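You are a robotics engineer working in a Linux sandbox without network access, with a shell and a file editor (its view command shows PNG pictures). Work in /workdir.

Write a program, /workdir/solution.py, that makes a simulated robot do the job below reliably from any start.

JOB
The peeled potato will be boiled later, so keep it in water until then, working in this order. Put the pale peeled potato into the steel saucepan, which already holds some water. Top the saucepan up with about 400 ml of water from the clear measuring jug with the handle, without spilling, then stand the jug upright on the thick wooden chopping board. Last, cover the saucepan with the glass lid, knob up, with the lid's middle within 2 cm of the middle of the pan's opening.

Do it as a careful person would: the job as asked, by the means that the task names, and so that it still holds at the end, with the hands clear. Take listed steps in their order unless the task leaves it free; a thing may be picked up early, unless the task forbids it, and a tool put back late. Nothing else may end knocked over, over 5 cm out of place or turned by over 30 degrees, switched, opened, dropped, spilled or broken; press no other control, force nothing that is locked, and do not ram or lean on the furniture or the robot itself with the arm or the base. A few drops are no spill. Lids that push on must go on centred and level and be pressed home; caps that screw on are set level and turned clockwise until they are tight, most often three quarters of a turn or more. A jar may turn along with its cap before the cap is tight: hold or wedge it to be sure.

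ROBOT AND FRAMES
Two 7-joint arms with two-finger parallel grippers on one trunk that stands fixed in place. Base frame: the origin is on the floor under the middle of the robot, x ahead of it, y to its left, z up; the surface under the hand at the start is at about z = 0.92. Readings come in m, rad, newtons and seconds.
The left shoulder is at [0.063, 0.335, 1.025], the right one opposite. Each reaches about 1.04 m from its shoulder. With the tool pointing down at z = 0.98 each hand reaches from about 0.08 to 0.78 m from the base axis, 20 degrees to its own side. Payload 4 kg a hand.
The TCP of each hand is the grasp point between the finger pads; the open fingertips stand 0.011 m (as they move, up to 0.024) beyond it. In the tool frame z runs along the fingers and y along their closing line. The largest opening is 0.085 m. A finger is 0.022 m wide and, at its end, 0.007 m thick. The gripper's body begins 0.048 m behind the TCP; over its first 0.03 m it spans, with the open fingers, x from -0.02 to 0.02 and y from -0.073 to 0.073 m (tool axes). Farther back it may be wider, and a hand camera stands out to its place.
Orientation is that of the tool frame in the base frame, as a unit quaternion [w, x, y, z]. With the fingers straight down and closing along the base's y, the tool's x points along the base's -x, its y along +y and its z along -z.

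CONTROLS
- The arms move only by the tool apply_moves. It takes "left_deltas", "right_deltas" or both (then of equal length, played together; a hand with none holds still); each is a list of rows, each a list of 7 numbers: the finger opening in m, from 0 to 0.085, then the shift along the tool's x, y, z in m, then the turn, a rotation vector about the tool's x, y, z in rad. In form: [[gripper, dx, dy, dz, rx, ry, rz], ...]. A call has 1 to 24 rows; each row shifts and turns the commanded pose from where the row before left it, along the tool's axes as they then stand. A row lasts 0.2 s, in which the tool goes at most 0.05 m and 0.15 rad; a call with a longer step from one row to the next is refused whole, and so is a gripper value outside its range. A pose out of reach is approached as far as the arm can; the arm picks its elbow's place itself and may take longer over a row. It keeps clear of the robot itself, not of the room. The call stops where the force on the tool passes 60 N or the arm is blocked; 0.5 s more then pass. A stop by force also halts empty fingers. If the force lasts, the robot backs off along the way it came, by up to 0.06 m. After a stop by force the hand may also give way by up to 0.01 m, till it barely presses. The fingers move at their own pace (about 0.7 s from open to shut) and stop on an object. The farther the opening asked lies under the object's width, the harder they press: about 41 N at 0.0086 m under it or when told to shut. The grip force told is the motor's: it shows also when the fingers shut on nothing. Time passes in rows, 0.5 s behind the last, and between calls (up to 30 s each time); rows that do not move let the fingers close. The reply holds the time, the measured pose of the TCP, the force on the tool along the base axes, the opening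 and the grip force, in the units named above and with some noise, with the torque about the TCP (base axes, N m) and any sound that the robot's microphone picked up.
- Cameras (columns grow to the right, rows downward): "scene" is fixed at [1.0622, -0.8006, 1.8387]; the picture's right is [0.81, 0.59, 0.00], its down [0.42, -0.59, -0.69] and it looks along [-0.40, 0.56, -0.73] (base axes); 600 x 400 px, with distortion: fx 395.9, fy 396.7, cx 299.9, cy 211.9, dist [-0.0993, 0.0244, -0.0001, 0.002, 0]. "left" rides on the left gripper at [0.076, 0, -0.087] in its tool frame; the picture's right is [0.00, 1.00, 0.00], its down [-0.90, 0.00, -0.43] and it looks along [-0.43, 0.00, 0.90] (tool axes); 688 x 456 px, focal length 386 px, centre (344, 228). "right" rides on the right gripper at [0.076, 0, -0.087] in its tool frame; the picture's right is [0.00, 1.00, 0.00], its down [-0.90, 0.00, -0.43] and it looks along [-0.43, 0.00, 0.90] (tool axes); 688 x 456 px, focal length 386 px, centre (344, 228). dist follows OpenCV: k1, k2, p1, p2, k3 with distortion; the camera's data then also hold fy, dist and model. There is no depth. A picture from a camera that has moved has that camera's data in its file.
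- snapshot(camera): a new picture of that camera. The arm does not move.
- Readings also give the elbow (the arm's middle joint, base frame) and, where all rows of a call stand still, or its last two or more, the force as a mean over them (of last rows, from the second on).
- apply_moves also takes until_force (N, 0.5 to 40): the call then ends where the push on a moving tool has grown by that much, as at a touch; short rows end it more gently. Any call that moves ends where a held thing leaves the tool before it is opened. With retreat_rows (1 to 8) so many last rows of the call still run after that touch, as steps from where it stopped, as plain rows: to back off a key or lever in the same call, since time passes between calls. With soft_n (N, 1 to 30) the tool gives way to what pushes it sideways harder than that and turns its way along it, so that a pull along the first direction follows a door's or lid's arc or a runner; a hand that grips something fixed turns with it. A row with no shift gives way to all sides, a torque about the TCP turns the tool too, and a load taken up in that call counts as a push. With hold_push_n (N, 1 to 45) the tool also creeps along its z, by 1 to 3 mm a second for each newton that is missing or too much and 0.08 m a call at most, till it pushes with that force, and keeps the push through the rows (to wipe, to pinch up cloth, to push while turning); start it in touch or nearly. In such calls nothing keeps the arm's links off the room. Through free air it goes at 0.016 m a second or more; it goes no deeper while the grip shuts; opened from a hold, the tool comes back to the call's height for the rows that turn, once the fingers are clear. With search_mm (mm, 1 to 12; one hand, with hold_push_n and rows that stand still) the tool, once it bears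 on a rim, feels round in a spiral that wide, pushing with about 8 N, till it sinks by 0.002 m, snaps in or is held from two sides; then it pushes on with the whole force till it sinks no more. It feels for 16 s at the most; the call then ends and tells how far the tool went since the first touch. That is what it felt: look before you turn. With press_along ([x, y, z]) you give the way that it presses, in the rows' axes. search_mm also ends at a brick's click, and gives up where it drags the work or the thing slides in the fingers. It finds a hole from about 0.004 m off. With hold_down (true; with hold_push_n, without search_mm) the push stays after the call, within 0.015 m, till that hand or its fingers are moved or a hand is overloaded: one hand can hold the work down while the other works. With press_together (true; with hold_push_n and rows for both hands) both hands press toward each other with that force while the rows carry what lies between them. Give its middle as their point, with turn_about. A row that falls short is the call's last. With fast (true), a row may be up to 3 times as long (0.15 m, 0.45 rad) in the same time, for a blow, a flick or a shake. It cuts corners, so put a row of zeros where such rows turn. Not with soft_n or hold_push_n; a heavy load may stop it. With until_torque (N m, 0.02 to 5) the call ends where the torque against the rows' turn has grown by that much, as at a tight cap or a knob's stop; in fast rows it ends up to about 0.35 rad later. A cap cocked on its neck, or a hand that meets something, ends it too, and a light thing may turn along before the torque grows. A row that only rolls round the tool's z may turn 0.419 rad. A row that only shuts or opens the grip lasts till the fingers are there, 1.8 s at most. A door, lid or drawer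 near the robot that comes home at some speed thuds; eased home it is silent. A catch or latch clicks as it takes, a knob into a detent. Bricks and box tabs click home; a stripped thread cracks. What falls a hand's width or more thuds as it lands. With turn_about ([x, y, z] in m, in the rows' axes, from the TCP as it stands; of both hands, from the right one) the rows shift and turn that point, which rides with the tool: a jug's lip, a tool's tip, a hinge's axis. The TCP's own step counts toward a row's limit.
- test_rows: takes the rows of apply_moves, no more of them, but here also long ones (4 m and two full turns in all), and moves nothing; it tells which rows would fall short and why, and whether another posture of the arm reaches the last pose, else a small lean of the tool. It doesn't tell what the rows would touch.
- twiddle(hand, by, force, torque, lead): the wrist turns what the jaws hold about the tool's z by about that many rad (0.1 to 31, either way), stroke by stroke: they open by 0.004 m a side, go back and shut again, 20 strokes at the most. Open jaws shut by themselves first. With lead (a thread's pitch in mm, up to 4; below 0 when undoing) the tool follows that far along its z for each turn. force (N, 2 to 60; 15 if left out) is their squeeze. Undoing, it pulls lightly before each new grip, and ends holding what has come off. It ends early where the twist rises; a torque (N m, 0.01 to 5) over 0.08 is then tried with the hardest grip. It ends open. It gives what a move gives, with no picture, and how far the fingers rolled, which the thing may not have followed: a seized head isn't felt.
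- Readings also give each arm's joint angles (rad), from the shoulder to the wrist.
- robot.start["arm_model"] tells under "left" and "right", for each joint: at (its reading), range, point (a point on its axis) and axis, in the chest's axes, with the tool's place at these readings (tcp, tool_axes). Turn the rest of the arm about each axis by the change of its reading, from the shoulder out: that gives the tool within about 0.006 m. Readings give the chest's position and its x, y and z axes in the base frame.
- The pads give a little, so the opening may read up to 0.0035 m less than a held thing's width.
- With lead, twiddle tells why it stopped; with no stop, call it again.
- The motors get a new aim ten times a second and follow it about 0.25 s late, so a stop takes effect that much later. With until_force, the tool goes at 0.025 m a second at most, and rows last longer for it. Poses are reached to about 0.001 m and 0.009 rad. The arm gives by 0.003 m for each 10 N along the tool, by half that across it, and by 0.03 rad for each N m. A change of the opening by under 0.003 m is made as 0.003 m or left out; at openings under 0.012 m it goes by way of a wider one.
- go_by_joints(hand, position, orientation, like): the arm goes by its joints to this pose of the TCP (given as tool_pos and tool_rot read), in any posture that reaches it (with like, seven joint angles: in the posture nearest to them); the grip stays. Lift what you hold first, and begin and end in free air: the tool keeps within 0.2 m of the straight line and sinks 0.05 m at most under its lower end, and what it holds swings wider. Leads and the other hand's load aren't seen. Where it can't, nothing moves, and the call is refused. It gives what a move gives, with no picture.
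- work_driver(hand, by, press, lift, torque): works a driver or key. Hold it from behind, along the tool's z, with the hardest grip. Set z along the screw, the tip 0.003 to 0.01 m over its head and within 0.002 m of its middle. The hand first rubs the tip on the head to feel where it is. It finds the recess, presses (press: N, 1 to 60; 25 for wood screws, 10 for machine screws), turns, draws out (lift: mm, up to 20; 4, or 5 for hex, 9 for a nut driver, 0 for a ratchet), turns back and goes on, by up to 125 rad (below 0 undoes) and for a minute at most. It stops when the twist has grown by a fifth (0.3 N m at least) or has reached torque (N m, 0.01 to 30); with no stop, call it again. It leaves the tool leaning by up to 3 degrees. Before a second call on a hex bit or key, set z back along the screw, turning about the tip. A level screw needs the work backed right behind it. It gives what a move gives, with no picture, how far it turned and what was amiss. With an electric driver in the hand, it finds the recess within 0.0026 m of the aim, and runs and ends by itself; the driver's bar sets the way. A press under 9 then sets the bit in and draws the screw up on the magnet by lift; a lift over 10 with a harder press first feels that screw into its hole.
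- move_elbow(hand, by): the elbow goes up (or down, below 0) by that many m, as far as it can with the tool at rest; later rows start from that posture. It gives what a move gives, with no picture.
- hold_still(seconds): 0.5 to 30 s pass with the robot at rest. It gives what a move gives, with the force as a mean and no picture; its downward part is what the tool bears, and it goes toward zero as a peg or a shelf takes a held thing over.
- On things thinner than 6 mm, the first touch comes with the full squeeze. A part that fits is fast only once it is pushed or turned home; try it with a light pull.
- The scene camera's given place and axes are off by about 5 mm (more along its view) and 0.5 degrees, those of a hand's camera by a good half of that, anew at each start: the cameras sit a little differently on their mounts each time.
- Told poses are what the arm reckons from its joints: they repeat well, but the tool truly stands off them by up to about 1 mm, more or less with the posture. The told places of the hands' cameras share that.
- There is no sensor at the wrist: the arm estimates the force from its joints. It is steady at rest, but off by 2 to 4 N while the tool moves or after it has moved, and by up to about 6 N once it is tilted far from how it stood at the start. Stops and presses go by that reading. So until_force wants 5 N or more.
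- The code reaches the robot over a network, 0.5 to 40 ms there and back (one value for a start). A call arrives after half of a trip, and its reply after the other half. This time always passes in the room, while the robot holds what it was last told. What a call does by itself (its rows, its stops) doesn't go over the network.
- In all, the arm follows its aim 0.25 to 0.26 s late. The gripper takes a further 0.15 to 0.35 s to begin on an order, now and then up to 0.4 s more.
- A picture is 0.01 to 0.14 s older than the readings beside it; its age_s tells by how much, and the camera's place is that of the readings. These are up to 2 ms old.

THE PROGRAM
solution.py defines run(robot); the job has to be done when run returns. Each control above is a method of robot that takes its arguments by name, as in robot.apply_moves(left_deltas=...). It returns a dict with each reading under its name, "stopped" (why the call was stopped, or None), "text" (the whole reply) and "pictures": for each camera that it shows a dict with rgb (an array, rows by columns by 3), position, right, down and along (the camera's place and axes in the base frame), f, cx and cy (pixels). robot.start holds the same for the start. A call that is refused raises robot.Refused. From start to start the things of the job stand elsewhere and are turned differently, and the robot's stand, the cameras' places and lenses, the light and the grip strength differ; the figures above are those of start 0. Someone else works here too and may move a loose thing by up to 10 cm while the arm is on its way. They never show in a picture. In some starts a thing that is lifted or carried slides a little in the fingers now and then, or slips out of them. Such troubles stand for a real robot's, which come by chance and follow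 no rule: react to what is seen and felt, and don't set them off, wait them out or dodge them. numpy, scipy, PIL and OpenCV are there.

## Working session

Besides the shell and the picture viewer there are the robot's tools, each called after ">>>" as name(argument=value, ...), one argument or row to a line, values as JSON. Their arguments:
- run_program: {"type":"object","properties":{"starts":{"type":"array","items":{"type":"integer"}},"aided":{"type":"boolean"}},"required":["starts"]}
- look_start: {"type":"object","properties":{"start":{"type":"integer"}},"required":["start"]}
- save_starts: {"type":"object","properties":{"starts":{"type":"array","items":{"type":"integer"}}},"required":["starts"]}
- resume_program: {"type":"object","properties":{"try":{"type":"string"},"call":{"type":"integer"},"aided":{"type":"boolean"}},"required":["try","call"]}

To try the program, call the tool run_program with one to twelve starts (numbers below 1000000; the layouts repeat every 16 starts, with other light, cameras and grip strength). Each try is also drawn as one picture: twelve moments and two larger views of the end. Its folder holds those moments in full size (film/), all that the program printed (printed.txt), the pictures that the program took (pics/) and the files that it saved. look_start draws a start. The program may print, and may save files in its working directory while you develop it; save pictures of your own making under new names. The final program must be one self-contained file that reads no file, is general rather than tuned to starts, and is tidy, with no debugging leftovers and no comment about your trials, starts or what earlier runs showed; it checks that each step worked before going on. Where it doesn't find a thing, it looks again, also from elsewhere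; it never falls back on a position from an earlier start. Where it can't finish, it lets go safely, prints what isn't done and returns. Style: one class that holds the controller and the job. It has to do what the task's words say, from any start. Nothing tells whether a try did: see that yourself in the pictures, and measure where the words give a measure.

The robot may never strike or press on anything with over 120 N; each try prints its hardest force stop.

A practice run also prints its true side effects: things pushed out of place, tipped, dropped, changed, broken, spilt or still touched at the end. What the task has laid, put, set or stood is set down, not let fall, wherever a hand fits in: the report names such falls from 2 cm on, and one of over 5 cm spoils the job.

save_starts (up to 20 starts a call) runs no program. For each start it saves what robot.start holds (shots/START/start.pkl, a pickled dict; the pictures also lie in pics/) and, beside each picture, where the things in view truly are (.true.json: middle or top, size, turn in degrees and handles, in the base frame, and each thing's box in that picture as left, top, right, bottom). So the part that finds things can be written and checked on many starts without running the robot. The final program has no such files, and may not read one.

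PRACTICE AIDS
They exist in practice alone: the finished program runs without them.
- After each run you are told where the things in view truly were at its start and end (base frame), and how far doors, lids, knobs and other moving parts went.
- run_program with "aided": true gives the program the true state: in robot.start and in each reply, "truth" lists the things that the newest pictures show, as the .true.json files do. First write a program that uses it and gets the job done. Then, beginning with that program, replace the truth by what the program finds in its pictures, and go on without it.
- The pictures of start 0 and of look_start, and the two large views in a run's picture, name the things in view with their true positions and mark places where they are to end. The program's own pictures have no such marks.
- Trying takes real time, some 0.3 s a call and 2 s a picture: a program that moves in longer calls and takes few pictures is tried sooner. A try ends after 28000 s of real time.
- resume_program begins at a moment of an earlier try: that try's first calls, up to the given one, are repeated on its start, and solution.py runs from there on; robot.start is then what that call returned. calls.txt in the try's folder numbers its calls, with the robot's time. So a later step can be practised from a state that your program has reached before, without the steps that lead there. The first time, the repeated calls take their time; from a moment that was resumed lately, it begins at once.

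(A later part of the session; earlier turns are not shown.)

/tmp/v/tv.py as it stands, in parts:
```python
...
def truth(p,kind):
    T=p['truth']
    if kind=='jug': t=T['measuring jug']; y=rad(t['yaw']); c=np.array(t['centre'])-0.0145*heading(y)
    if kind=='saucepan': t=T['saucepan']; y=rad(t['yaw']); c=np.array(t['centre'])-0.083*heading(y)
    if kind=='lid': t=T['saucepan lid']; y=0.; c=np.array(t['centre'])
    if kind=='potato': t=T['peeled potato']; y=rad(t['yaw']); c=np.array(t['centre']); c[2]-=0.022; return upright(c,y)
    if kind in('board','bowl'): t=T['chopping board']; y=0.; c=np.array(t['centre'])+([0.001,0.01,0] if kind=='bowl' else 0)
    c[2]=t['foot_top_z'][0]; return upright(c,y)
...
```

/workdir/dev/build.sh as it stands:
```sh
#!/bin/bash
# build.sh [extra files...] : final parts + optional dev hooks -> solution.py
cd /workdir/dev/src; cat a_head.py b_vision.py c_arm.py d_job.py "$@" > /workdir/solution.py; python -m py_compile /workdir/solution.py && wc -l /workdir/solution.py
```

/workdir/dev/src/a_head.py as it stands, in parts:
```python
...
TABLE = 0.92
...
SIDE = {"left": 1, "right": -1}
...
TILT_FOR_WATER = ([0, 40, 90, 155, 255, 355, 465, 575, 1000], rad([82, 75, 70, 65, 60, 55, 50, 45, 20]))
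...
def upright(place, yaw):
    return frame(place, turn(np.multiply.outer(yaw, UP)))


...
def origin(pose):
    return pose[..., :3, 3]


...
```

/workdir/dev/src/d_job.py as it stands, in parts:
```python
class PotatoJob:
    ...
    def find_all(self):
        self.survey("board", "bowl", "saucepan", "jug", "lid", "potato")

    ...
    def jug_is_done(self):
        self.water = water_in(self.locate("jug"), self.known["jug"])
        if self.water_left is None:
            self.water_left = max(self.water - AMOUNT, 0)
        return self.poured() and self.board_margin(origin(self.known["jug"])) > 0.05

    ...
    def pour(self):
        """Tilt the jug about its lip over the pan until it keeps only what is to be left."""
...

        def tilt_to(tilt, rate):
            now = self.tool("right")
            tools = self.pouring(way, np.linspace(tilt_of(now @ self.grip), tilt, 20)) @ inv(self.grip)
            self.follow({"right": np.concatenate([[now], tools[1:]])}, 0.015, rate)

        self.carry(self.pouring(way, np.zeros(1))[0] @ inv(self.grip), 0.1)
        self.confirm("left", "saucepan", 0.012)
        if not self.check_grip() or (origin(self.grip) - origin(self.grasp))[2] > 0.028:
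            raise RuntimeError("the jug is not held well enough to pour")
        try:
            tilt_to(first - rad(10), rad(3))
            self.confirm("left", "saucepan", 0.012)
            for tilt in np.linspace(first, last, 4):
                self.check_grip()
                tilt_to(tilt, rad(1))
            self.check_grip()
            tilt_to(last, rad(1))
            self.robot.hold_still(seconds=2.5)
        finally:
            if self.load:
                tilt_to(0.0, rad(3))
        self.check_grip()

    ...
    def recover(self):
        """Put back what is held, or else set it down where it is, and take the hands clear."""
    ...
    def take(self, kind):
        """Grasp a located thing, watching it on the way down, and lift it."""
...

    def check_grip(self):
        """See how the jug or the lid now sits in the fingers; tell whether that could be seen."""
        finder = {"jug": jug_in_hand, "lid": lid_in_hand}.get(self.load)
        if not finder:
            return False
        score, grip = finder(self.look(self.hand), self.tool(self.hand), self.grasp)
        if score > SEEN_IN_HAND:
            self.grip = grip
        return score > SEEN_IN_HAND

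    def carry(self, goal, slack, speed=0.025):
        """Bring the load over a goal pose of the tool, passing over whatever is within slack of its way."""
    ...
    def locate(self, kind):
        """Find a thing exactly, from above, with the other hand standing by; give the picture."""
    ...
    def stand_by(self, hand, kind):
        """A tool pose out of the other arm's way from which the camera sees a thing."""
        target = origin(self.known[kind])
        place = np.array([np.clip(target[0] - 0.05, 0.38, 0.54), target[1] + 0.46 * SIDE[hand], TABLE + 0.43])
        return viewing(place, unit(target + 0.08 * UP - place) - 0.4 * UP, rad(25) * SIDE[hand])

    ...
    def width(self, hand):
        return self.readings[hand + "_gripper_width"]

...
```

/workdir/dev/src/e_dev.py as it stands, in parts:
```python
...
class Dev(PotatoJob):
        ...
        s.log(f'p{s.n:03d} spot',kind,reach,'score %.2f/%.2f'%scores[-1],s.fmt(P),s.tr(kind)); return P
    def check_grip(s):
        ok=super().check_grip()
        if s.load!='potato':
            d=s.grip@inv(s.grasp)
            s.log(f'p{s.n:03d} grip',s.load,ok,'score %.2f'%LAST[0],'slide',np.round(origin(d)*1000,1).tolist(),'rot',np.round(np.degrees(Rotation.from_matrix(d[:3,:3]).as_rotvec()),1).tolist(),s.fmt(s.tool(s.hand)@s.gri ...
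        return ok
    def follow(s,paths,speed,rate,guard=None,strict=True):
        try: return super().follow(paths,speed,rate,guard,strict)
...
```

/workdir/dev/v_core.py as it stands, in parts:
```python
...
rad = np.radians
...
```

>>> run_program(
  starts=[0,2,3,4],
  aided=true,
)

```text
start 0: the program ran to its end; ended at 205 s after 118 calls; force stops 0; side effects: none; picture: runs/013_start0/film.png
truly, at the start (base frame, m): peeled potato middle [0.74, 0.019, 0.982], turned -71.0 degrees; saucepan middle [0.437, -0.02, 0.969], turned 180.0 degrees; measuring jug middle [0.429, -0.452, 0.992], turned -21.0 degrees; chopping board middle [0.859, -0.128, 0.94], turned -90.0 degrees; saucepan lid middle [0.405, 0.335, 0.949], turned 148.0 degrees
truly, at the end (base frame, m): saucepan middle [0.437, -0.02, 0.969], turned 180.0 degrees; measuring jug middle [0.709, -0.284, 1.032], turned -121.0 degrees; chopping board middle [0.859, -0.128, 0.94], turned -90.0 degrees; saucepan lid middle [0.519, -0.02, 1.035], turned 111.0 degrees
water 540; water 146; Done.

start 2: the program ran to its end; ended at 193 s after 117 calls; force stops 0; side effects: none; picture: runs/013_start2/film.png
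truly, at the start (base frame, m): peeled potato middle [0.69, 0.069, 0.982], turned -71.0 degrees; saucepan middle [0.387, 0.03, 0.969], turned 180.0 degrees; measuring jug middle [0.419, -0.319, 0.992], turned 64.0 degrees; chopping board middle [0.809, -0.078, 0.94], turned -90.0 degrees; saucepan lid middle [0.327, 0.25, 0.949], turned -7.0 degrees
truly, at the end (base frame, m): saucepan middle [0.387, 0.03, 0.969], turned 180.0 degrees; measuring jug middle [0.656, -0.238, 1.032], turned -141.0 degrees; chopping board middle [0.809, -0.078, 0.94], turned -90.0 degrees; saucepan lid middle [0.471, 0.031, 1.036], turned -26.0 degrees
truly, parts that move: cloth drawer slides from 0 (shut) to 350 (open) mm: 0 at the start, 0 to 0 on the way, 0 at the end
water 549; water 154; Done.

start 3: the program ran to its end; ended at 206 s after 118 calls; force stops 0; side effects: none; picture: runs/013_start3/film.png
truly, at the start (base frame, m): peeled potato middle [0.69, 0.019, 0.982], turned -71.0 degrees; saucepan middle [0.371, 0.171, 0.969], turned 84.0 degrees; measuring jug middle [0.368, -0.288, 0.992], turned 26.0 degrees; chopping board middle [0.809, -0.128, 0.94], turned -90.0 degrees; saucepan lid middle [0.354, 0.469, 0.949], turned -93.0 degrees
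truly, at the end (base frame, m): saucepan middle [0.371, 0.171, 0.969], turned 84.0 degrees; measuring jug middle [0.653, -0.277, 1.032], turned -141.0 degrees; chopping board middle [0.809, -0.128, 0.94], turned -90.0 degrees; saucepan lid middle [0.363, 0.089, 1.036], turned -157.0 degrees
water 526; water 142; Done.

start 4: the program ran to its end; ended at 203 s after 118 calls; force stops 0; side effects: none; picture: runs/013_start4/film.png
truly, at the start (base frame, m): peeled potato middle [0.69, 0.069, 0.982], turned -71.0 degrees; saucepan middle [0.326, 0.002, 0.969], turned -86.0 degrees; measuring jug middle [0.327, -0.388, 0.992], turned 102.0 degrees; chopping board middle [0.809, -0.078, 0.94], turned -90.0 degrees; saucepan lid middle [0.372, 0.386, 0.949], turned -64.0 degrees
truly, at the end (base frame, m): saucepan middle [0.326, 0.002, 0.969], turned -86.0 degrees; measuring jug middle [0.658, -0.23, 1.032], turned -123.0 degrees; chopping board middle [0.809, -0.078, 0.94], turned -90.0 degrees; saucepan lid middle [0.321, 0.084, 1.035], turned -117.0 degrees
water 531; water 150; Done.
```

```bash
cd /workdir/runs; for k in 0 2 3 4; do echo == $k; grep -E "UNWOUND|RECOVER|grip jug|WATER" 013_start$k/log.txt | cut -c1-210; grep "move" 013_start$k/log.txt | awk '{for(i=1;i<=NF;i++) if($i=="room"){split($(i+1),a,"/"); if(a[2]<0.02) print}}' | cut -c1-170; done
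```

```text
== 0
  64.6    UNWOUND right [0.493, -0.038, 1.23] [0.61, 0.2, 0.03, 1.14, -0.01, 1.35, 0.02] None
  64.6    UNWOUND left [0.448, 0.362, 1.268] [0.11, -0.07, 0.65, 1.42, -0.61, 1.55, -0.04] None
  69.5 WATER 540.111940298508 140.111940298508 level 0.07550000000000005
  94.4 p022 grip jug True score 0.45 slide [-3.3, 0.1, 1.3] rot [-0.0, 0.9, -2.7] [0.4152, -0.4473, 0.9448] yaw -20.4 tilt 0.6 | true [0.4165, -0.4478] foot 0.945 yaw -21.0 tilt 1 w 0.0047
 109.2 p024 grip jug True score 0.43 slide [3.5, 0.2, 5.7] rot [0.0, 0.8, 4.5] [0.5432, -0.1572, 1.0378] yaw -87.1 tilt 0.0 | true [0.5422, -0.1575] foot 1.037 yaw -87.0 tilt 1 w 0.0036
 114.5 p026 grip jug True score 0.46 slide [4.3, 0.3, 12.9] rot [0.1, 2.0, 5.8] [0.6336, -0.1707, 0.9986] yaw -54.3 tilt 35.6 | true [0.6057, -0.1341] foot 0.958 yaw -55.0 tilt 36 w 0.0032
 118.7 p027 grip jug True score 0.39 slide [4.5, 0.3, 13.8] rot [0.1, 2.0, 6.2] [0.6447, -0.1691, 1.0172] yaw -50.0 tilt 46.6 | true [0.6057, -0.1249] foot 0.966 yaw -50.0 tilt 47 w 0.0032
 121.8 p028 grip jug True score 0.41 slide [4.0, 0.3, 13.5] rot [0.1, 2.1, 5.6] [0.6475, -0.1731, 1.029] yaw -49.6 tilt 53.1 | true [0.6047, -0.1239] foot 0.972 yaw -50.0 tilt 53 w 0.0032
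 124.8 p029 grip jug True score 0.32 slide [4.4, 0.3, 11.9] rot [0.1, 1.3, 5.7] [0.6492, -0.1732, 1.0417] yaw -49.9 tilt 60.0 | true [0.6019, -0.1207] foot 0.978 yaw -51.0 tilt 60 w 0.0032
 127.8 p030 grip jug True score 0.36 slide [4.6, 0.3, 13.4] rot [0.1, 2.3, 6.3] [0.649, -0.1772, 1.0528] yaw -51.2 tilt 65.7 | true [0.5999, -0.1187] foot 0.988 yaw -51.0 tilt 66 w 0.0032
 140.5 p031 grip jug True score 0.46 slide [3.8, 0.3, 13.8] rot [0.1, 2.5, 5.6] [0.5427, -0.1567, 1.0365] yaw -79.3 tilt 0.3 | true [0.5415, -0.1567] foot 1.038 yaw -80.0 tilt 1 w 0.0032
 146.1 p034 grip jug True score 0.39 slide [4.0, 0.2, 12.5] rot [0.1, 2.3, 5.1] [0.7181, -0.2724, 0.9857] yaw -119.4 tilt 0.4 | true [0.7175, -0.2716] foot 0.986 yaw -121.0 tilt 1 w 0.0032
 160.9 WATER 146.15384615384627 140.111940298508 level 0.02850000000000002
 201.9 RECOVER None
  57.3    move left [0.522, -0.023, 1.15] miss 0.0006 0.000 room -0.01/-0.01 q [0.77, 0.79, 0.64, 0.37, -0.5, 2.04, -2.1] w 0.0706 
  61.6    move left [0.448, 0.361, 1.27] miss 0.0019 0.004 room 0.42/-0.01 q [0.94, -0.24, 1.18, 1.42, -0.34, 1.44, -0.26] w 0.0853 
== 2
  67.8    UNWOUND right [0.38, -0.334, 1.229] [0.28, -0.3, 0.18, 1.6, 0.09, 1.39, -0.09] None
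  67.8    UNWOUND left [0.398, 0.413, 1.267] [-0.3, -0.06, 0.5, 1.43, -0.66, 1.71, 0.16] None
  67.8 WATER 549.4402985074632 149.44029850746324 level 0.07650000000000005
  90.8 p022 grip jug True score 0.43 slide [0.6, 0.0, 1.1] rot [0.0, 0.7, 0.8] [0.4139, -0.3322, 0.9434] yaw 64.9 tilt 0.7 | true [0.4136, -0.331] foot 0.943 yaw 64.0 tilt 1 w 0.0044
 101.2 p024 grip jug True score 0.44 slide [1.4, 0.0, 1.1] rot [0.0, 0.5, 1.8] [0.4948, -0.1062, 1.0422] yaw -80.6 tilt 0.7 | true [0.4937, -0.1067] foot 1.04 yaw -81.0 tilt 1 w 0.0044
 106.3 p026 grip jug True score 0.43 slide [0.6, 0.0, 3.2] rot [0.0, 1.0, 1.7] [0.5817, -0.1174, 1.0031] yaw -52.7 tilt 35.7 | true [0.5533, -0.0794] foot 0.963 yaw -53.0 tilt 37 w 0.0044
 110.3 p027 grip jug True score 0.41 slide [0.4, 0.0, 1.7] rot [0.0, 0.8, 0.7] [0.5936, -0.1171, 1.0191] yaw -49.0 tilt 45.9 | true [0.5567, -0.0729] foot 0.968 yaw -50.0 tilt 47 w 0.0044
 113.5 p028 grip jug True score 0.33 slide [0.4, 0.0, 3.5] rot [0.0, 0.8, 1.6] [0.5994, -0.1217, 1.0259] yaw -50.9 tilt 52.7 | true [0.5561, -0.0706] foot 0.97 yaw -52.0 tilt 54 w 0.0044
 116.4 p029 grip jug True score 0.35 slide [0.7, 0.0, 0.5] rot [0.0, 0.8, 0.6] [0.5979, -0.1215, 1.0403] yaw -49.1 tilt 58.8 | true [0.5539, -0.0677] foot 0.979 yaw -51.0 tilt 59 w 0.0044
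 119.6 p030 grip jug True score 0.37 slide [0.9, 0.0, 2.2] rot [0.0, 0.6, 1.7] [0.6023, -0.125, 1.0529] yaw -50.8 tilt 65.9 | true [0.5533, -0.0654] foot 0.987 yaw -53.0 tilt 66 w 0.0044
 132.1 p031 grip jug True score 0.42 slide [4.3, 0.2, 1.4] rot [0.1, 1.0, 5.2] [0.4929, -0.1044, 1.038] yaw -83.7 tilt 0.7 | true [0.4935, -0.1046] foot 1.038 yaw -84.0 tilt 0 w 0.0031
 138.4 p034 grip jug True score 0.36 slide [4.0, 0.2, 2.8] rot [0.1, 1.0, 5.3] [0.6687, -0.2288, 0.9831] yaw -140.2 tilt 0.6 | true [0.6683, -0.2289] foot 0.984 yaw -141.0 tilt 0 w 0.0031
 152.8 WATER 153.84615384615398 149.44029850746324 level 0.02950000000000002
 189.3 RECOVER None
== 3
  74.1    UNWOUND right [0.323, -0.299, 1.229] [0.4, -0.42, 0.12, 1.67, 0.12, 1.44, -0.13] None
  74.1    UNWOUND left [0.348, 0.473, 1.27] [-1.0, 0.06, 0.04, 1.27, -0.65, 1.96, 0.34] None
  74.1 WATER 526.1194029850751 126.11940298507511 level 0.07400000000000005
  98.3 p022 grip jug True score 0.38 slide [0.3, 0.0, 0.5] rot [0.0, 0.7, 0.5] [0.3541, -0.2945, 0.9437] yaw 25.6 tilt 0.7 | true [0.3559, -0.2941] foot 0.943 yaw 25.0 tilt 0 w 0.0044
 111.2 p024 grip jug True score 0.41 slide [0.7, 0.0, 2.0] rot [0.0, 0.6, 1.6] [0.3869, -0.0479, 1.0399] yaw -80.9 tilt 0.0 | true [0.3867, -0.0487] foot 1.04 yaw -81.0 tilt 1 w 0.0044
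 116.7 p026 grip jug True score 0.33 slide [0.6, 0.0, -0.2] rot [0.0, 0.4, 0.5] [0.5065, -0.0246, 1.0091] yaw -37.0 tilt 37.1 | true [0.4706, 0.0029] foot 0.965 yaw -38.0 tilt 38 w 0.0044
 120.8 p027 grip jug True score 0.40 slide [-0.1, 0.0, 0.7] rot [0.0, 0.7, 0.2] [0.5235, -0.0226, 1.0167] yaw -34.8 tilt 47.2 | true [0.4763, 0.0105] foot 0.964 yaw -36.0 tilt 48 w 0.0044
 123.8 p028 grip jug True score 0.40 slide [-0.3, 0.0, 1.6] rot [0.0, 0.5, 0.3] [0.527, -0.0244, 1.0297] yaw -34.9 tilt 54.0 | true [0.4733, 0.0125] foot 0.971 yaw -36.0 tilt 55 w 0.0044
 126.8 p029 grip jug True score 0.32 slide [0.1, 0.0, 1.0] rot [0.0, 0.3, 0.4] [0.5276, -0.0268, 1.0415] yaw -35.4 tilt 60.6 | true [0.4694, 0.0137] foot 0.979 yaw -37.0 tilt 61 w 0.0044
 129.7 p030 grip jug True score 0.31 slide [-0.9, 0.0, 3.5] rot [0.0, 1.2, 0.2] [0.5291, -0.0271, 1.0568] yaw -35.2 tilt 66.7 | true [0.4644, 0.0177] foot 0.992 yaw -37.0 tilt 68 w 0.0044
 142.7 p031 grip jug True score 0.42 slide [0.1, 0.0, 0.5] rot [0.0, 0.7, 0.6] [0.3866, -0.0471, 1.04] yaw -80.5 tilt 0.2 | true [0.3857, -0.0477] foot 1.039 yaw -81.0 tilt 1 w 0.0044
 149.8 p034 grip jug True score 0.37 slide [3.1, 0.2, 5.3] rot [0.1, 1.1, 4.9] [0.6651, -0.2675, 0.9805] yaw -144.4 tilt 0.9 | true [0.6649, -0.2677] foot 0.982 yaw -145.0 tilt 0 w 0.0032
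 164.0 WATER 142.30769230769243 126.11940298507511 level 0.028000000000000018
 202.5 RECOVER None
== 4
  67.9 WATER 530.7835820895527 130.78358208955274 level 0.07450000000000005
  76.7    UNWOUND left [0.545, 0.18, 1.304] [0.52, 0.07, 0.06, 1.17, 0.29, 1.3, -0.46] None
  76.7    UNWOUND right [0.544, -0.18, 1.305] [0.43, 0.08, -0.04, 1.16, 0.3, 1.3, -0.47] None
  86.3    UNWOUND right [0.3, -0.395, 1.229] [0.12, -0.46, 0.15, 1.68, 0.16, 1.48, -0.19] None
  86.3    UNWOUND left [0.342, 0.469, 1.272] [-0.99, 0.07, 0.01, 1.23, -0.61, 2.0, 0.32] None
  99.5 p022 grip jug True score 0.40 slide [-0.1, 0.0, 1.6] rot [-0.0, 0.9, -0.1] [0.3313, -0.4027, 0.9429] yaw 103.6 tilt 0.7 | true [0.331, -0.4012] foot 0.943 yaw 102.0 tilt 1 w 0.0043
 109.4 p024 grip jug True score 0.44 slide [4.0, 0.2, 26.4] rot [0.0, 0.8, 5.0] [0.3913, -0.0337, 1.0253] yaw -65.1 tilt 0.3 | true [0.3913, -0.0357] foot 1.026 yaw -67.0 tilt 1 w 0.0031
 114.6 p026 grip jug True score 0.47 slide [3.9, 0.2, 38.8] rot [0.1, 1.4, 5.2] [0.4821, -0.0174, 0.9957] yaw -32.6 tilt 36.3 | true [0.441, 0.0081] foot 0.956 yaw -34.0 tilt 37 w 0.0029
 118.9 p027 grip jug True score 0.44 slide [4.1, 0.2, 35.1] rot [0.1, 1.2, 4.6] [0.4864, -0.0109, 1.0195] yaw -29.1 tilt 47.1 | true [0.4346, 0.0185] foot 0.966 yaw -31.0 tilt 47 w 0.0029
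 122.1 p028 grip jug True score 0.42 slide [4.9, 0.3, 36.2] rot [0.1, 1.1, 5.8] [0.4947, -0.0145, 1.0291] yaw -31.4 tilt 53.6 | true [0.4368, 0.0179] foot 0.97 yaw -33.0 tilt 53 w 0.0029
 125.4 p029 grip jug True score 0.41 slide [4.1, 0.3, 37.4] rot [0.1, 1.1, 5.5] [0.4976, -0.0164, 1.0424] yaw -29.8 tilt 60.6 | true [0.4326, 0.0195] foot 0.98 yaw -31.0 tilt 60 w 0.0029
 128.5 p030 grip jug True score 0.34 slide [4.6, 0.3, 36.4] rot [0.1, 0.6, 5.8] [0.4949, -0.015, 1.0559] yaw -29.9 tilt 66.7 | true [0.4257, 0.0227] foot 0.988 yaw -32.0 tilt 66 w 0.0029
 140.9 p031 grip jug True score 0.47 slide [4.2, 0.2, 38.1] rot [0.1, 1.9, 5.2] [0.3875, -0.0366, 1.0427] yaw -59.4 tilt 1.4 | true [0.389, -0.0373] foot 1.045 yaw -61.0 tilt 1 w 0.0029
 147.7 p034 grip jug True score 0.44 slide [3.7, 0.1, 37.1] rot [0.1, 2.2, 4.0] [0.665, -0.2152, 0.9853] yaw -118.7 tilt 0.3 | true [0.6645, -0.2156] foot 0.987 yaw -121.0 tilt 1 w 0.0031
 162.7 WATER 150.00000000000014 130.78358208955274 level 0.02900000000000002
 199.9 RECOVER None
  67.9    move left [0.34, 0.469, 1.272] miss 0.0026 0.005 room 0.00/0.00 q [1.39, -0.84, 0.83, 1.26, 0.4, 1.87, -0.81] w 0.0852 
  71.0    move left [0.545, 0.18, 1.305] miss 0.0008 0.003 room 0.70/0.00 q [2.44, -0.2, 1.67, 1.19, 0.63, 1.38, -0.65] w 0.0852 
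  83.2    move left [0.342, 0.469, 1.27] miss 0.0017 0.011 room -0.00/-0.00 q [-0.19, 0.08, 0.93, 1.27, -0.67, 2.05, 0.41] w 0.0852 
 143.9    move left [0.55, 0.306, 1.266] miss 0.0012 0.007 room 0.99/-0.00 q [-0.64, -0.05, -0.34, 1.54, -0.64, 1.05, -0.18] w 0.0852 
 162.7    move left [0.342, 0.469, 1.272] miss 0.0009 0.003 room -0.00/-0.00 q [-0.93, 0.07, 0.09, 1.23, -0.62, 2.01, 0.32] w 0.0852 
 165.4    move left [0.342, 0.381, 1.148] miss 0.0013 0.005 room 0.82/-0.00 q [-0.83, -0.42, -0.31, 1.91, -0.29, 1.23, 0.4] w 0.0852 
```

View /workdir/runs/013_start3/film.png

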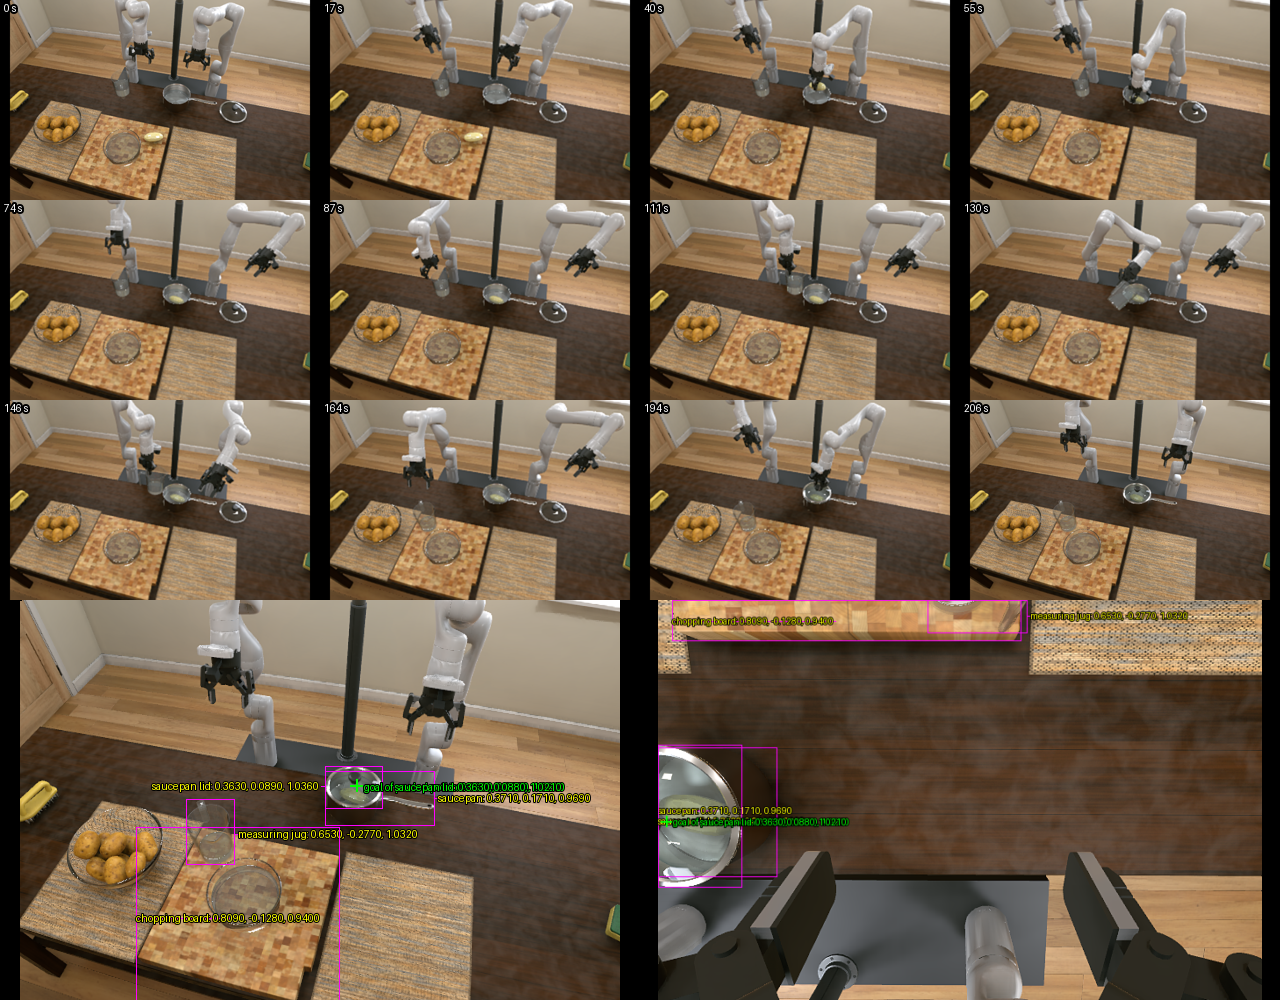

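```bash
cd /workdir/dev/src; python - <<'EOF'
s=open('d_job.py').read()
def rep(a,b,cnt=1):
    global s
    assert s.count(a)==cnt,(a,s.count(a)); s=s.replace(a,b)
rep('''        if not self.check_grip() or (origin(self.grip) - origin(self.grasp))[2] > 0.028:
            raise RuntimeError("the jug is not held well enough to pour")
''','''        if not self.check_grip(0.02):
            raise RuntimeError("it can't be seen how the jug is held")
''')
rep('''            for tilt in np.linspace(first, last, 4):
                self.check_grip()
                tilt_to(tilt, rad(1))
            self.check_grip()
            tilt_to(last, rad(1))
''','''            for tilt in (*np.linspace(first, last, 4), last):
                self.check_grip(0.042)
                tilt_to(tilt, rad(1))
''')
rep('''    def check_grip(self):
        """See how''','''    def check_grip(self, most_slide=np.inf):
        """See how''')
rep('''            self.grip = grip
        return''','''            self.grip = grip
        if (origin(self.grip) - origin(self.grasp))[2] > most_slide:
            raise RuntimeError(f"the {self.load} has slid too far in the fingers")
        return''')
rep("np.clip(target[0] - 0.05, 0.38, 0.54), target[1] + 0.46 * SIDE[hand]","np.clip(target[0] - 0.03, 0.42, 0.54), target[1] + 0.42 * SIDE[hand]")
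open('d_job.py','w').write(s)
s=open('e_dev.py').read()
rep('''    def check_grip(s):
        ok=super().check_grip()
''','''    def check_grip(s,*a):
        ok=None
        try: ok=super().check_grip(*a); return ok
        finally: s.log_grip(ok)
    def log_grip(s,ok):
''')
rep('''s.width(s.hand))
        return ok
''','''s.width(s.hand))
''')
open('e_dev.py','w').write(s)
EOF
cat > x2.py <<'EOF'

class Cal(Dev):
    def confirm(s,hand,kind,tol):
        if kind=='saucepan': return s.known[kind]
        return super().confirm(hand,kind,tol)
    def run(s):
        s.find_all(); s.jug_is_done()
        s.known['saucepan']=upright([0.45,-0.27,TABLE],np.pi/2)
        for i in range(3):
            try: s.locate('jug'); s.take('jug'); s.pour(); break
            except RuntimeError as e: print(e); s.recover()
        del s.known['saucepan']; s.known['saucepan']=upright([0.45,0.0,TABLE],np.pi/2)
        s.recover(); s.jug_is_done(); print('aim left %.0f'%s.water_left)
def run(robot): Cal(robot).run()
EOF
../build.sh e_dev.py x2.py; python /tmp/v/t4.py | cut -c1-60
```

```text
1076 /workdir/solution.py
0 0.25 | 0.24 | 0.25 | 0.25 | 0.25 | 0.25 | 0.23 | potato l 
1 0.24 | 0.24 | 0.25 | 0.25 | 0.25 | 0.25 | 0.24 | potato l 
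2 0.24 | 0.24 | 0.25 | 0.25 | 0.25 | 0.25 | 0.24 | potato l 
3 0.15 | 0.24 | 0.25 | 0.25 | 0.25 | 0.25 | 0.25 | potato l 
4 0.09 | 0.23 | 0.25 | 0.25 | 0.25 | 0.25 | 0.24 | potato l 
5 0.24 | 0.23 | 0.25 | 0.25 | 0.25 | 0.25 | 0.25 | potato l 
6 0.25 | 0.24 | 0.25 | 0.25 | 0.25 | 0.25 | 0.24 | potato r 
7 0.21 | 0.23 | 0.25 | 0.25 | 0.25 | 0.25 | 0.25 | potato l 
8 0.23 | 0.18 | 0.25 | 0.25 | 0.25 | 0.25 | 0.25 | potato l 
9 0.24 | 0.24 | 0.25 | 0.25 | 0.25 | 0.25 | 0.25 | potato l 
10 0.24 | 0.24 | 0.25 | 0.25 | 0.25 | 0.25 | 0.25 | potato l
11 0.24 | 0.23 | 0.25 | 0.25 | 0.25 | 0.25 | 0.25 | potato l
12 0.24 | 0.23 | 0.25 | 0.25 | 0.25 | 0.25 | 0.25 | potato l
13 0.24 | 0.21 | 0.25 | 0.25 | 0.25 | 0.25 | 0.25 | potato l
14 0.25 | 0.24 | 0.25 | 0.25 | 0.25 | 0.25 | 0.23 | potato l
15 0.24 | 0.24 | 0.25 | 0.25 | 0.25 | 0.25 | 0.25 | potato l
[[0.25, 0.25], [0.16, 0.16], [0.25, 0.25], [0.13, 0.13], [0.
```

>>> run_program(
  starts=[1,2,7,8,11,12],
  aided=true,
)

```text
start 1: the program ran to its end; ended at 118 s after 53 calls; force stops 0; side effects: spilled 338 ml or g; spilled 13 ml, which were soaked up; something was spilt; picture: runs/014_start1/film.png
truly, at the start (base frame, m): peeled potato middle [0.69, 0.069, 0.982], turned -71.0 degrees; saucepan middle [0.387, 0.03, 0.969], turned 180.0 degrees; measuring jug middle [0.413, -0.283, 0.992], turned -39.0 degrees; chopping board middle [0.809, -0.078, 0.94], turned -90.0 degrees; saucepan lid middle [0.343, 0.293, 0.949], turned -46.0 degrees
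truly, at the end (base frame, m): peeled potato middle [0.69, 0.069, 0.982], turned -71.0 degrees; saucepan middle [0.387, 0.03, 0.969], turned 180.0 degrees; measuring jug middle [0.413, -0.285, 0.992], turned -41.0 degrees; chopping board middle [0.809, -0.078, 0.94], turned -90.0 degrees; saucepan lid middle [0.343, 0.293, 0.949], turned -46.0 degrees; potato middle [0.725, -0.416, 0.992], turned -134.0 degrees
water 507; water 119; aim left 107

start 2: the program ran to its end; ended at 101 s after 50 calls; force stops 0; side effects: spilled 343 ml or g; spilled 11 ml, which were soaked up; something was spilt; picture: runs/014_start2/film.png
truly, at the start (base frame, m): peeled potato middle [0.69, 0.069, 0.982], turned -71.0 degrees; saucepan middle [0.387, 0.03, 0.969], turned 180.0 degrees; measuring jug middle [0.419, -0.319, 0.992], turned 64.0 degrees; chopping board middle [0.809, -0.078, 0.94], turned -90.0 degrees; saucepan lid middle [0.327, 0.25, 0.949], turned -7.0 degrees
truly, at the end (base frame, m): peeled potato middle [0.69, 0.069, 0.982], turned -71.0 degrees; saucepan middle [0.387, 0.03, 0.969], turned 180.0 degrees; measuring jug middle [0.419, -0.318, 0.992], turned 61.0 degrees; chopping board middle [0.809, -0.078, 0.94], turned -90.0 degrees; saucepan lid middle [0.327, 0.25, 0.949], turned -7.0 degrees; potato middle [0.725, -0.416, 0.992], turned -134.0 degrees
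water 545; water 154; aim left 145

start 7: the program ran to its end; ended at 113 s after 52 calls; force stops 0; side effects: spilled 325 ml or g; spilled 27 ml, which were soaked up; something was spilt; picture: runs/014_start7/film.png
truly, at the start (base frame, m): peeled potato middle [0.64, 0.069, 0.982], turned -71.0 degrees; saucepan middle [0.327, 0.091, 0.969], turned 122.0 degrees; measuring jug middle [0.362, -0.348, 0.992], turned -11.0 degrees; chopping board middle [0.759, -0.078, 0.94], turned -90.0 degrees; saucepan lid middle [0.327, 0.531, 0.949], turned 102.0 degrees
truly, at the end (base frame, m): peeled potato middle [0.64, 0.069, 0.982], turned -71.0 degrees; saucepan middle [0.327, 0.091, 0.969], turned 122.0 degrees; measuring jug middle [0.362, -0.349, 0.992], turned -17.0 degrees; chopping board middle [0.759, -0.078, 0.94], turned -90.0 degrees; saucepan lid middle [0.327, 0.531, 0.949], turned 102.0 degrees; potato middle [0.675, -0.416, 0.992], turned -134.0 degrees
water 468; water 65; aim left 68

start 8: the program ran to its end; ended at 92 s after 48 calls; force stops 0; side effects: spilled 346 ml or g; spilled 21 ml, which were soaked up; something was spilt; picture: runs/014_start8/film.png
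truly, at the start (base frame, m): peeled potato middle [0.69, 0.019, 0.982], turned -71.0 degrees; saucepan middle [0.35, 0.025, 0.969], turned 97.0 degrees; measuring jug middle [0.439, -0.432, 0.992], turned 140.0 degrees; chopping board middle [0.809, -0.128, 0.94], turned -90.0 degrees; saucepan lid middle [0.368, 0.499, 0.949], turned 160.0 degrees
truly, at the end (base frame, m): peeled potato middle [0.69, 0.019, 0.982], turned -71.0 degrees; saucepan middle [0.35, 0.025, 0.969], turned 97.0 degrees; measuring jug middle [0.438, -0.43, 0.992], turned 137.0 degrees; chopping board middle [0.809, -0.128, 0.94], turned -90.0 degrees; saucepan lid middle [0.368, 0.499, 0.949], turned 160.0 degrees; potato middle [0.725, -0.466, 0.992], turned -134.0 degrees; potato middle [0.711, -0.539, 0.954], turned -85.0 degrees; potato middle [0.747, -0.556, 1.003], turned 2.0 degrees; large glass bowl middle [0.758, -0.534, 0.979], turned -90.0 degrees; potato middle [0.798, -0.455, 1.008], turned 5.0 degrees
water 477; water 88; aim left 77

start 11: the program ran to its end; ended at 95 s after 48 calls; force stops 0; side effects: spilled 340 ml or g; spilled 22 ml, which were soaked up; something was spilt; picture: runs/014_start11/film.png
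truly, at the start (base frame, m): peeled potato middle [0.64, 0.019, 0.982], turned -71.0 degrees; saucepan middle [0.337, -0.02, 0.969], turned 180.0 degrees; measuring jug middle [0.325, -0.266, 0.992], turned 124.0 degrees; chopping board middle [0.759, -0.128, 0.94], turned -90.0 degrees; saucepan lid middle [0.356, 0.22, 0.949], turned -75.0 degrees
truly, at the end (base frame, m): peeled potato middle [0.64, 0.019, 0.982], turned -71.0 degrees; saucepan middle [0.337, -0.02, 0.969], turned 180.0 degrees; measuring jug middle [0.325, -0.265, 0.992], turned 120.0 degrees; chopping board middle [0.759, -0.128, 0.94], turned -90.0 degrees; saucepan lid middle [0.356, 0.22, 0.949], turned -75.0 degrees
water 473; water 65; aim left 73

start 12: the program ran to its end; ended at 92 s after 48 calls; force stops 0; side effects: spilled 334 ml or g; spilled 13 ml, which were soaked up; something was spilt; picture: runs/014_start12/film.png
truly, at the start (base frame, m): peeled potato middle [0.64, 0.019, 0.982], turned -71.0 degrees; saucepan middle [0.337, -0.02, 0.969], turned 180.0 degrees; measuring jug middle [0.392, -0.393, 0.992], turned -93.0 degrees; chopping board middle [0.759, -0.128, 0.94], turned -90.0 degrees; saucepan lid middle [0.371, 0.362, 0.949], turned 92.0 degrees
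truly, at the end (base frame, m): peeled potato middle [0.64, 0.019, 0.982], turned -71.0 degrees; saucepan middle [0.337, -0.02, 0.969], turned 180.0 degrees; measuring jug middle [0.391, -0.393, 0.992], turned -95.0 degrees; chopping board middle [0.759, -0.128, 0.94], turned -90.0 degrees; saucepan lid middle [0.371, 0.362, 0.949], turned 92.0 degrees; potato middle [0.675, -0.466, 0.992], turned -134.0 degrees; potato middle [0.661, -0.539, 0.954], turned -85.0 degrees; potato middle [0.697, -0.556, 1.003], turned 2.0 degrees
water 498; water 115; aim left 98
```

```bash
cd /workdir/dev/src; python - <<'EOF'
s=open('x2.py').read()
s=s.replace("s.find_all(); s.jug_is_done()\n","""s.find_all(); s.jug_is_done()
        y=s.truth['measuring jug']['yaw']; s.water_left=max(s.water-{64:100,140:100,-39:250,124:250,-93:999,-11:999}[int(round(y))],0)
""")
s=s.replace("def run(robot)","TILT_FOR_WATER=([0,10]+TILT_FOR_WATER[0][1:],np.r_[rad([92,80]),TILT_FOR_WATER[1][1:]])\ndef run(robot)")
open('x3.py','w').write(s)
EOF
../build.sh e_dev.py x3.py; cd /workdir/runs; for k in 1 2 7 8 11 12; do grep -E "grip jug" 014_start$k/log.txt | tail -2 | head -1 | cut -c1-220; done
```

```text
1078 /workdir/solution.py
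  73.4 p016 grip jug True score 0.51 slide [-2.3, 0.0, 11.7] rot [-0.0, 0.8, -1.5] [0.503, -0.4664, 1.0623] yaw -74.8 tilt 69.0 | true [0.4825, -0.3897] foot 0.995 yaw -80.0 tilt 69 w 0.0032
  63.6 p016 grip jug True score 0.43 slide [-0.4, 0.0, 4.2] rot [0.0, 1.0, 0.2] [0.5016, -0.4657, 1.0541] yaw -75.8 tilt 65.6 | true [0.4832, -0.3918] foot 0.988 yaw -79.0 tilt 66 w 0.0044
  69.6 p016 grip jug True score 0.32 slide [-4.1, 0.1, 2.3] rot [-0.0, 1.0, -3.3] [0.5019, -0.4636, 1.0712] yaw -75.0 tilt 72.2 | true [0.4802, -0.3848] foot 1.003 yaw -79.0 tilt 73 w 0.0053
  58.7 p016 grip jug True score 0.43 slide [-2.5, 0.0, 1.2] rot [-0.0, 1.0, -2.1] [0.5023, -0.4659, 1.0682] yaw -74.4 tilt 71.4 | true [0.482, -0.3888] foot 1.0 yaw -78.0 tilt 72 w 0.0049
  61.2 p016 grip jug True score 0.41 slide [-1.7, 0.0, 6.5] rot [-0.0, 1.4, -1.1] [0.5013, -0.4636, 1.07] yaw -75.0 tilt 71.3 | true [0.481, -0.3858] foot 1.002 yaw -78.0 tilt 72 w 0.0048
  60.1 p016 grip jug True score 0.36 slide [-4.6, 0.2, 14.0] rot [-0.1, 2.9, -4.9] [0.5355, -0.4512, 1.0645] yaw -64.2 tilt 70.1 | true [0.5019, -0.3819] foot 0.997 yaw -65.0 tilt 70 w 0.0032
```

>>> run_program(
  starts=[1,2,7,8,11,12],
  aided=true,
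)

```text
start 1: the program ran to its end; ended at 144 s after 67 calls; force stops 0; side effects: spilled 203 ml or g; measuring jug was dropped, not set down; something was spilt; measuring jug was let fall 7 cm into its place; picture: runs/015_start1/film.png
truly, at the start (base frame, m): peeled potato middle [0.69, 0.069, 0.982], turned -71.0 degrees; saucepan middle [0.387, 0.03, 0.969], turned 180.0 degrees; measuring jug middle [0.413, -0.283, 0.992], turned -39.0 degrees; chopping board middle [0.809, -0.078, 0.94], turned -90.0 degrees; saucepan lid middle [0.343, 0.293, 0.949], turned -46.0 degrees
truly, at the end (base frame, m): peeled potato middle [0.69, 0.069, 0.982], turned -71.0 degrees; saucepan middle [0.387, 0.03, 0.969], turned 180.0 degrees; measuring jug middle [0.413, -0.285, 0.992], turned -42.0 degrees; chopping board middle [0.809, -0.078, 0.94], turned -90.0 degrees; saucepan lid middle [0.343, 0.293, 0.949], turned -46.0 degrees; potato middle [0.725, -0.416, 0.992], turned -134.0 degrees
water 503; the jug slipped out of the fingers
water 276; aim left 253

start 2: the program ran to its end; ended at 96 s after 50 calls; force stops 0; side effects: spilled 55 ml or g; something was spilt; picture: runs/015_start2/film.png
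truly, at the start (base frame, m): peeled potato middle [0.69, 0.069, 0.982], turned -71.0 degrees; saucepan middle [0.387, 0.03, 0.969], turned 180.0 degrees; measuring jug middle [0.419, -0.319, 0.992], turned 64.0 degrees; chopping board middle [0.809, -0.078, 0.94], turned -90.0 degrees; saucepan lid middle [0.327, 0.25, 0.949], turned -7.0 degrees
truly, at the end (base frame, m): peeled potato middle [0.69, 0.069, 0.982], turned -71.0 degrees; saucepan middle [0.387, 0.03, 0.969], turned 180.0 degrees; measuring jug middle [0.42, -0.319, 0.992], turned 60.0 degrees; chopping board middle [0.809, -0.078, 0.94], turned -90.0 degrees; saucepan lid middle [0.327, 0.25, 0.949], turned -7.0 degrees; potato middle [0.725, -0.416, 0.992], turned -134.0 degrees
water 545; water 473; aim left 445

start 7: the program ran to its end; ended at 121 s after 52 calls; force stops 0; side effects: spilled 418 ml or g; spilled 32 ml, which were soaked up; something was spilt; picture: runs/015_start7/film.png
truly, at the start (base frame, m): peeled potato middle [0.64, 0.069, 0.982], turned -71.0 degrees; saucepan middle [0.327, 0.091, 0.969], turned 122.0 degrees; measuring jug middle [0.362, -0.348, 0.992], turned -11.0 degrees; chopping board middle [0.759, -0.078, 0.94], turned -90.0 degrees; saucepan lid middle [0.327, 0.531, 0.949], turned 102.0 degrees
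truly, at the end (base frame, m): peeled potato middle [0.64, 0.069, 0.982], turned -71.0 degrees; saucepan middle [0.327, 0.091, 0.969], turned 122.0 degrees; measuring jug middle [0.364, -0.348, 0.992], turned -15.0 degrees; chopping board middle [0.759, -0.078, 0.94], turned -90.0 degrees; saucepan lid middle [0.327, 0.531, 0.949], turned 102.0 degrees; potato middle [0.675, -0.416, 0.992], turned -135.0 degrees
water 468; water 19; aim left 0

start 8: the program ran to its end; ended at 86 s after 48 calls; force stops 0; side effects: spilled 61 ml or g; something was spilt; picture: runs/015_start8/film.png
truly, at the start (base frame, m): peeled potato middle [0.69, 0.019, 0.982], turned -71.0 degrees; saucepan middle [0.35, 0.025, 0.969], turned 97.0 degrees; measuring jug middle [0.439, -0.432, 0.992], turned 140.0 degrees; chopping board middle [0.809, -0.128, 0.94], turned -90.0 degrees; saucepan lid middle [0.368, 0.499, 0.949], turned 160.0 degrees
truly, at the end (base frame, m): peeled potato middle [0.69, 0.019, 0.982], turned -71.0 degrees; saucepan middle [0.35, 0.025, 0.969], turned 97.0 degrees; measuring jug middle [0.438, -0.43, 0.992], turned 137.0 degrees; chopping board middle [0.809, -0.128, 0.94], turned -90.0 degrees; saucepan lid middle [0.368, 0.499, 0.949], turned 160.0 degrees; potato middle [0.725, -0.466, 0.992], turned -134.0 degrees; potato middle [0.711, -0.539, 0.954], turned -85.0 degrees; potato middle [0.747, -0.556, 1.003], turned 2.0 degrees; large glass bowl middle [0.758, -0.534, 0.979], turned -90.0 degrees; potato middle [0.798, -0.455, 1.008], turned 5.0 degrees
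water 481; water 413; aim left 381

start 11: the program ran to its end; ended at 91 s after 48 calls; force stops 0; side effects: spilled 207 ml or g; spilled 6 ml, which were soaked up; something was spilt; picture: runs/015_start11/film.png
truly, at the start (base frame, m): peeled potato middle [0.64, 0.019, 0.982], turned -71.0 degrees; saucepan middle [0.337, -0.02, 0.969], turned 180.0 degrees; measuring jug middle [0.325, -0.266, 0.992], turned 124.0 degrees; chopping board middle [0.759, -0.128, 0.94], turned -90.0 degrees; saucepan lid middle [0.356, 0.22, 0.949], turned -75.0 degrees
truly, at the end (base frame, m): peeled potato middle [0.64, 0.019, 0.982], turned -71.0 degrees; saucepan middle [0.337, -0.02, 0.969], turned 180.0 degrees; measuring jug middle [0.325, -0.263, 0.992], turned 116.0 degrees; chopping board middle [0.759, -0.128, 0.94], turned -90.0 degrees; saucepan lid middle [0.356, 0.22, 0.949], turned -75.0 degrees
water 477; water 235; aim left 227

start 12: the program ran to its end; ended at 99 s after 48 calls; force stops 0; side effects: spilled 469 ml or g; spilled 15 ml, which were soaked up; something was spilt; picture: runs/015_start12/film.png
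truly, at the start (base frame, m): peeled potato middle [0.64, 0.019, 0.982], turned -71.0 degrees; saucepan middle [0.337, -0.02, 0.969], turned 180.0 degrees; measuring jug middle [0.392, -0.393, 0.992], turned -93.0 degrees; chopping board middle [0.759, -0.128, 0.94], turned -90.0 degrees; saucepan lid middle [0.371, 0.362, 0.949], turned 92.0 degrees
truly, at the end (base frame, m): peeled potato middle [0.64, 0.019, 0.982], turned -71.0 degrees; saucepan middle [0.337, -0.02, 0.969], turned 180.0 degrees; measuring jug middle [0.391, -0.393, 0.992], turned -96.0 degrees; chopping board middle [0.759, -0.128, 0.94], turned -90.0 degrees; saucepan lid middle [0.371, 0.362, 0.949], turned 92.0 degrees; potato middle [0.675, -0.466, 0.992], turned -134.0 degrees; potato middle [0.661, -0.539, 0.954], turned -85.0 degrees; potato middle [0.697, -0.556, 1.003], turned 2.0 degrees
water 498; water 19; aim left 0
```

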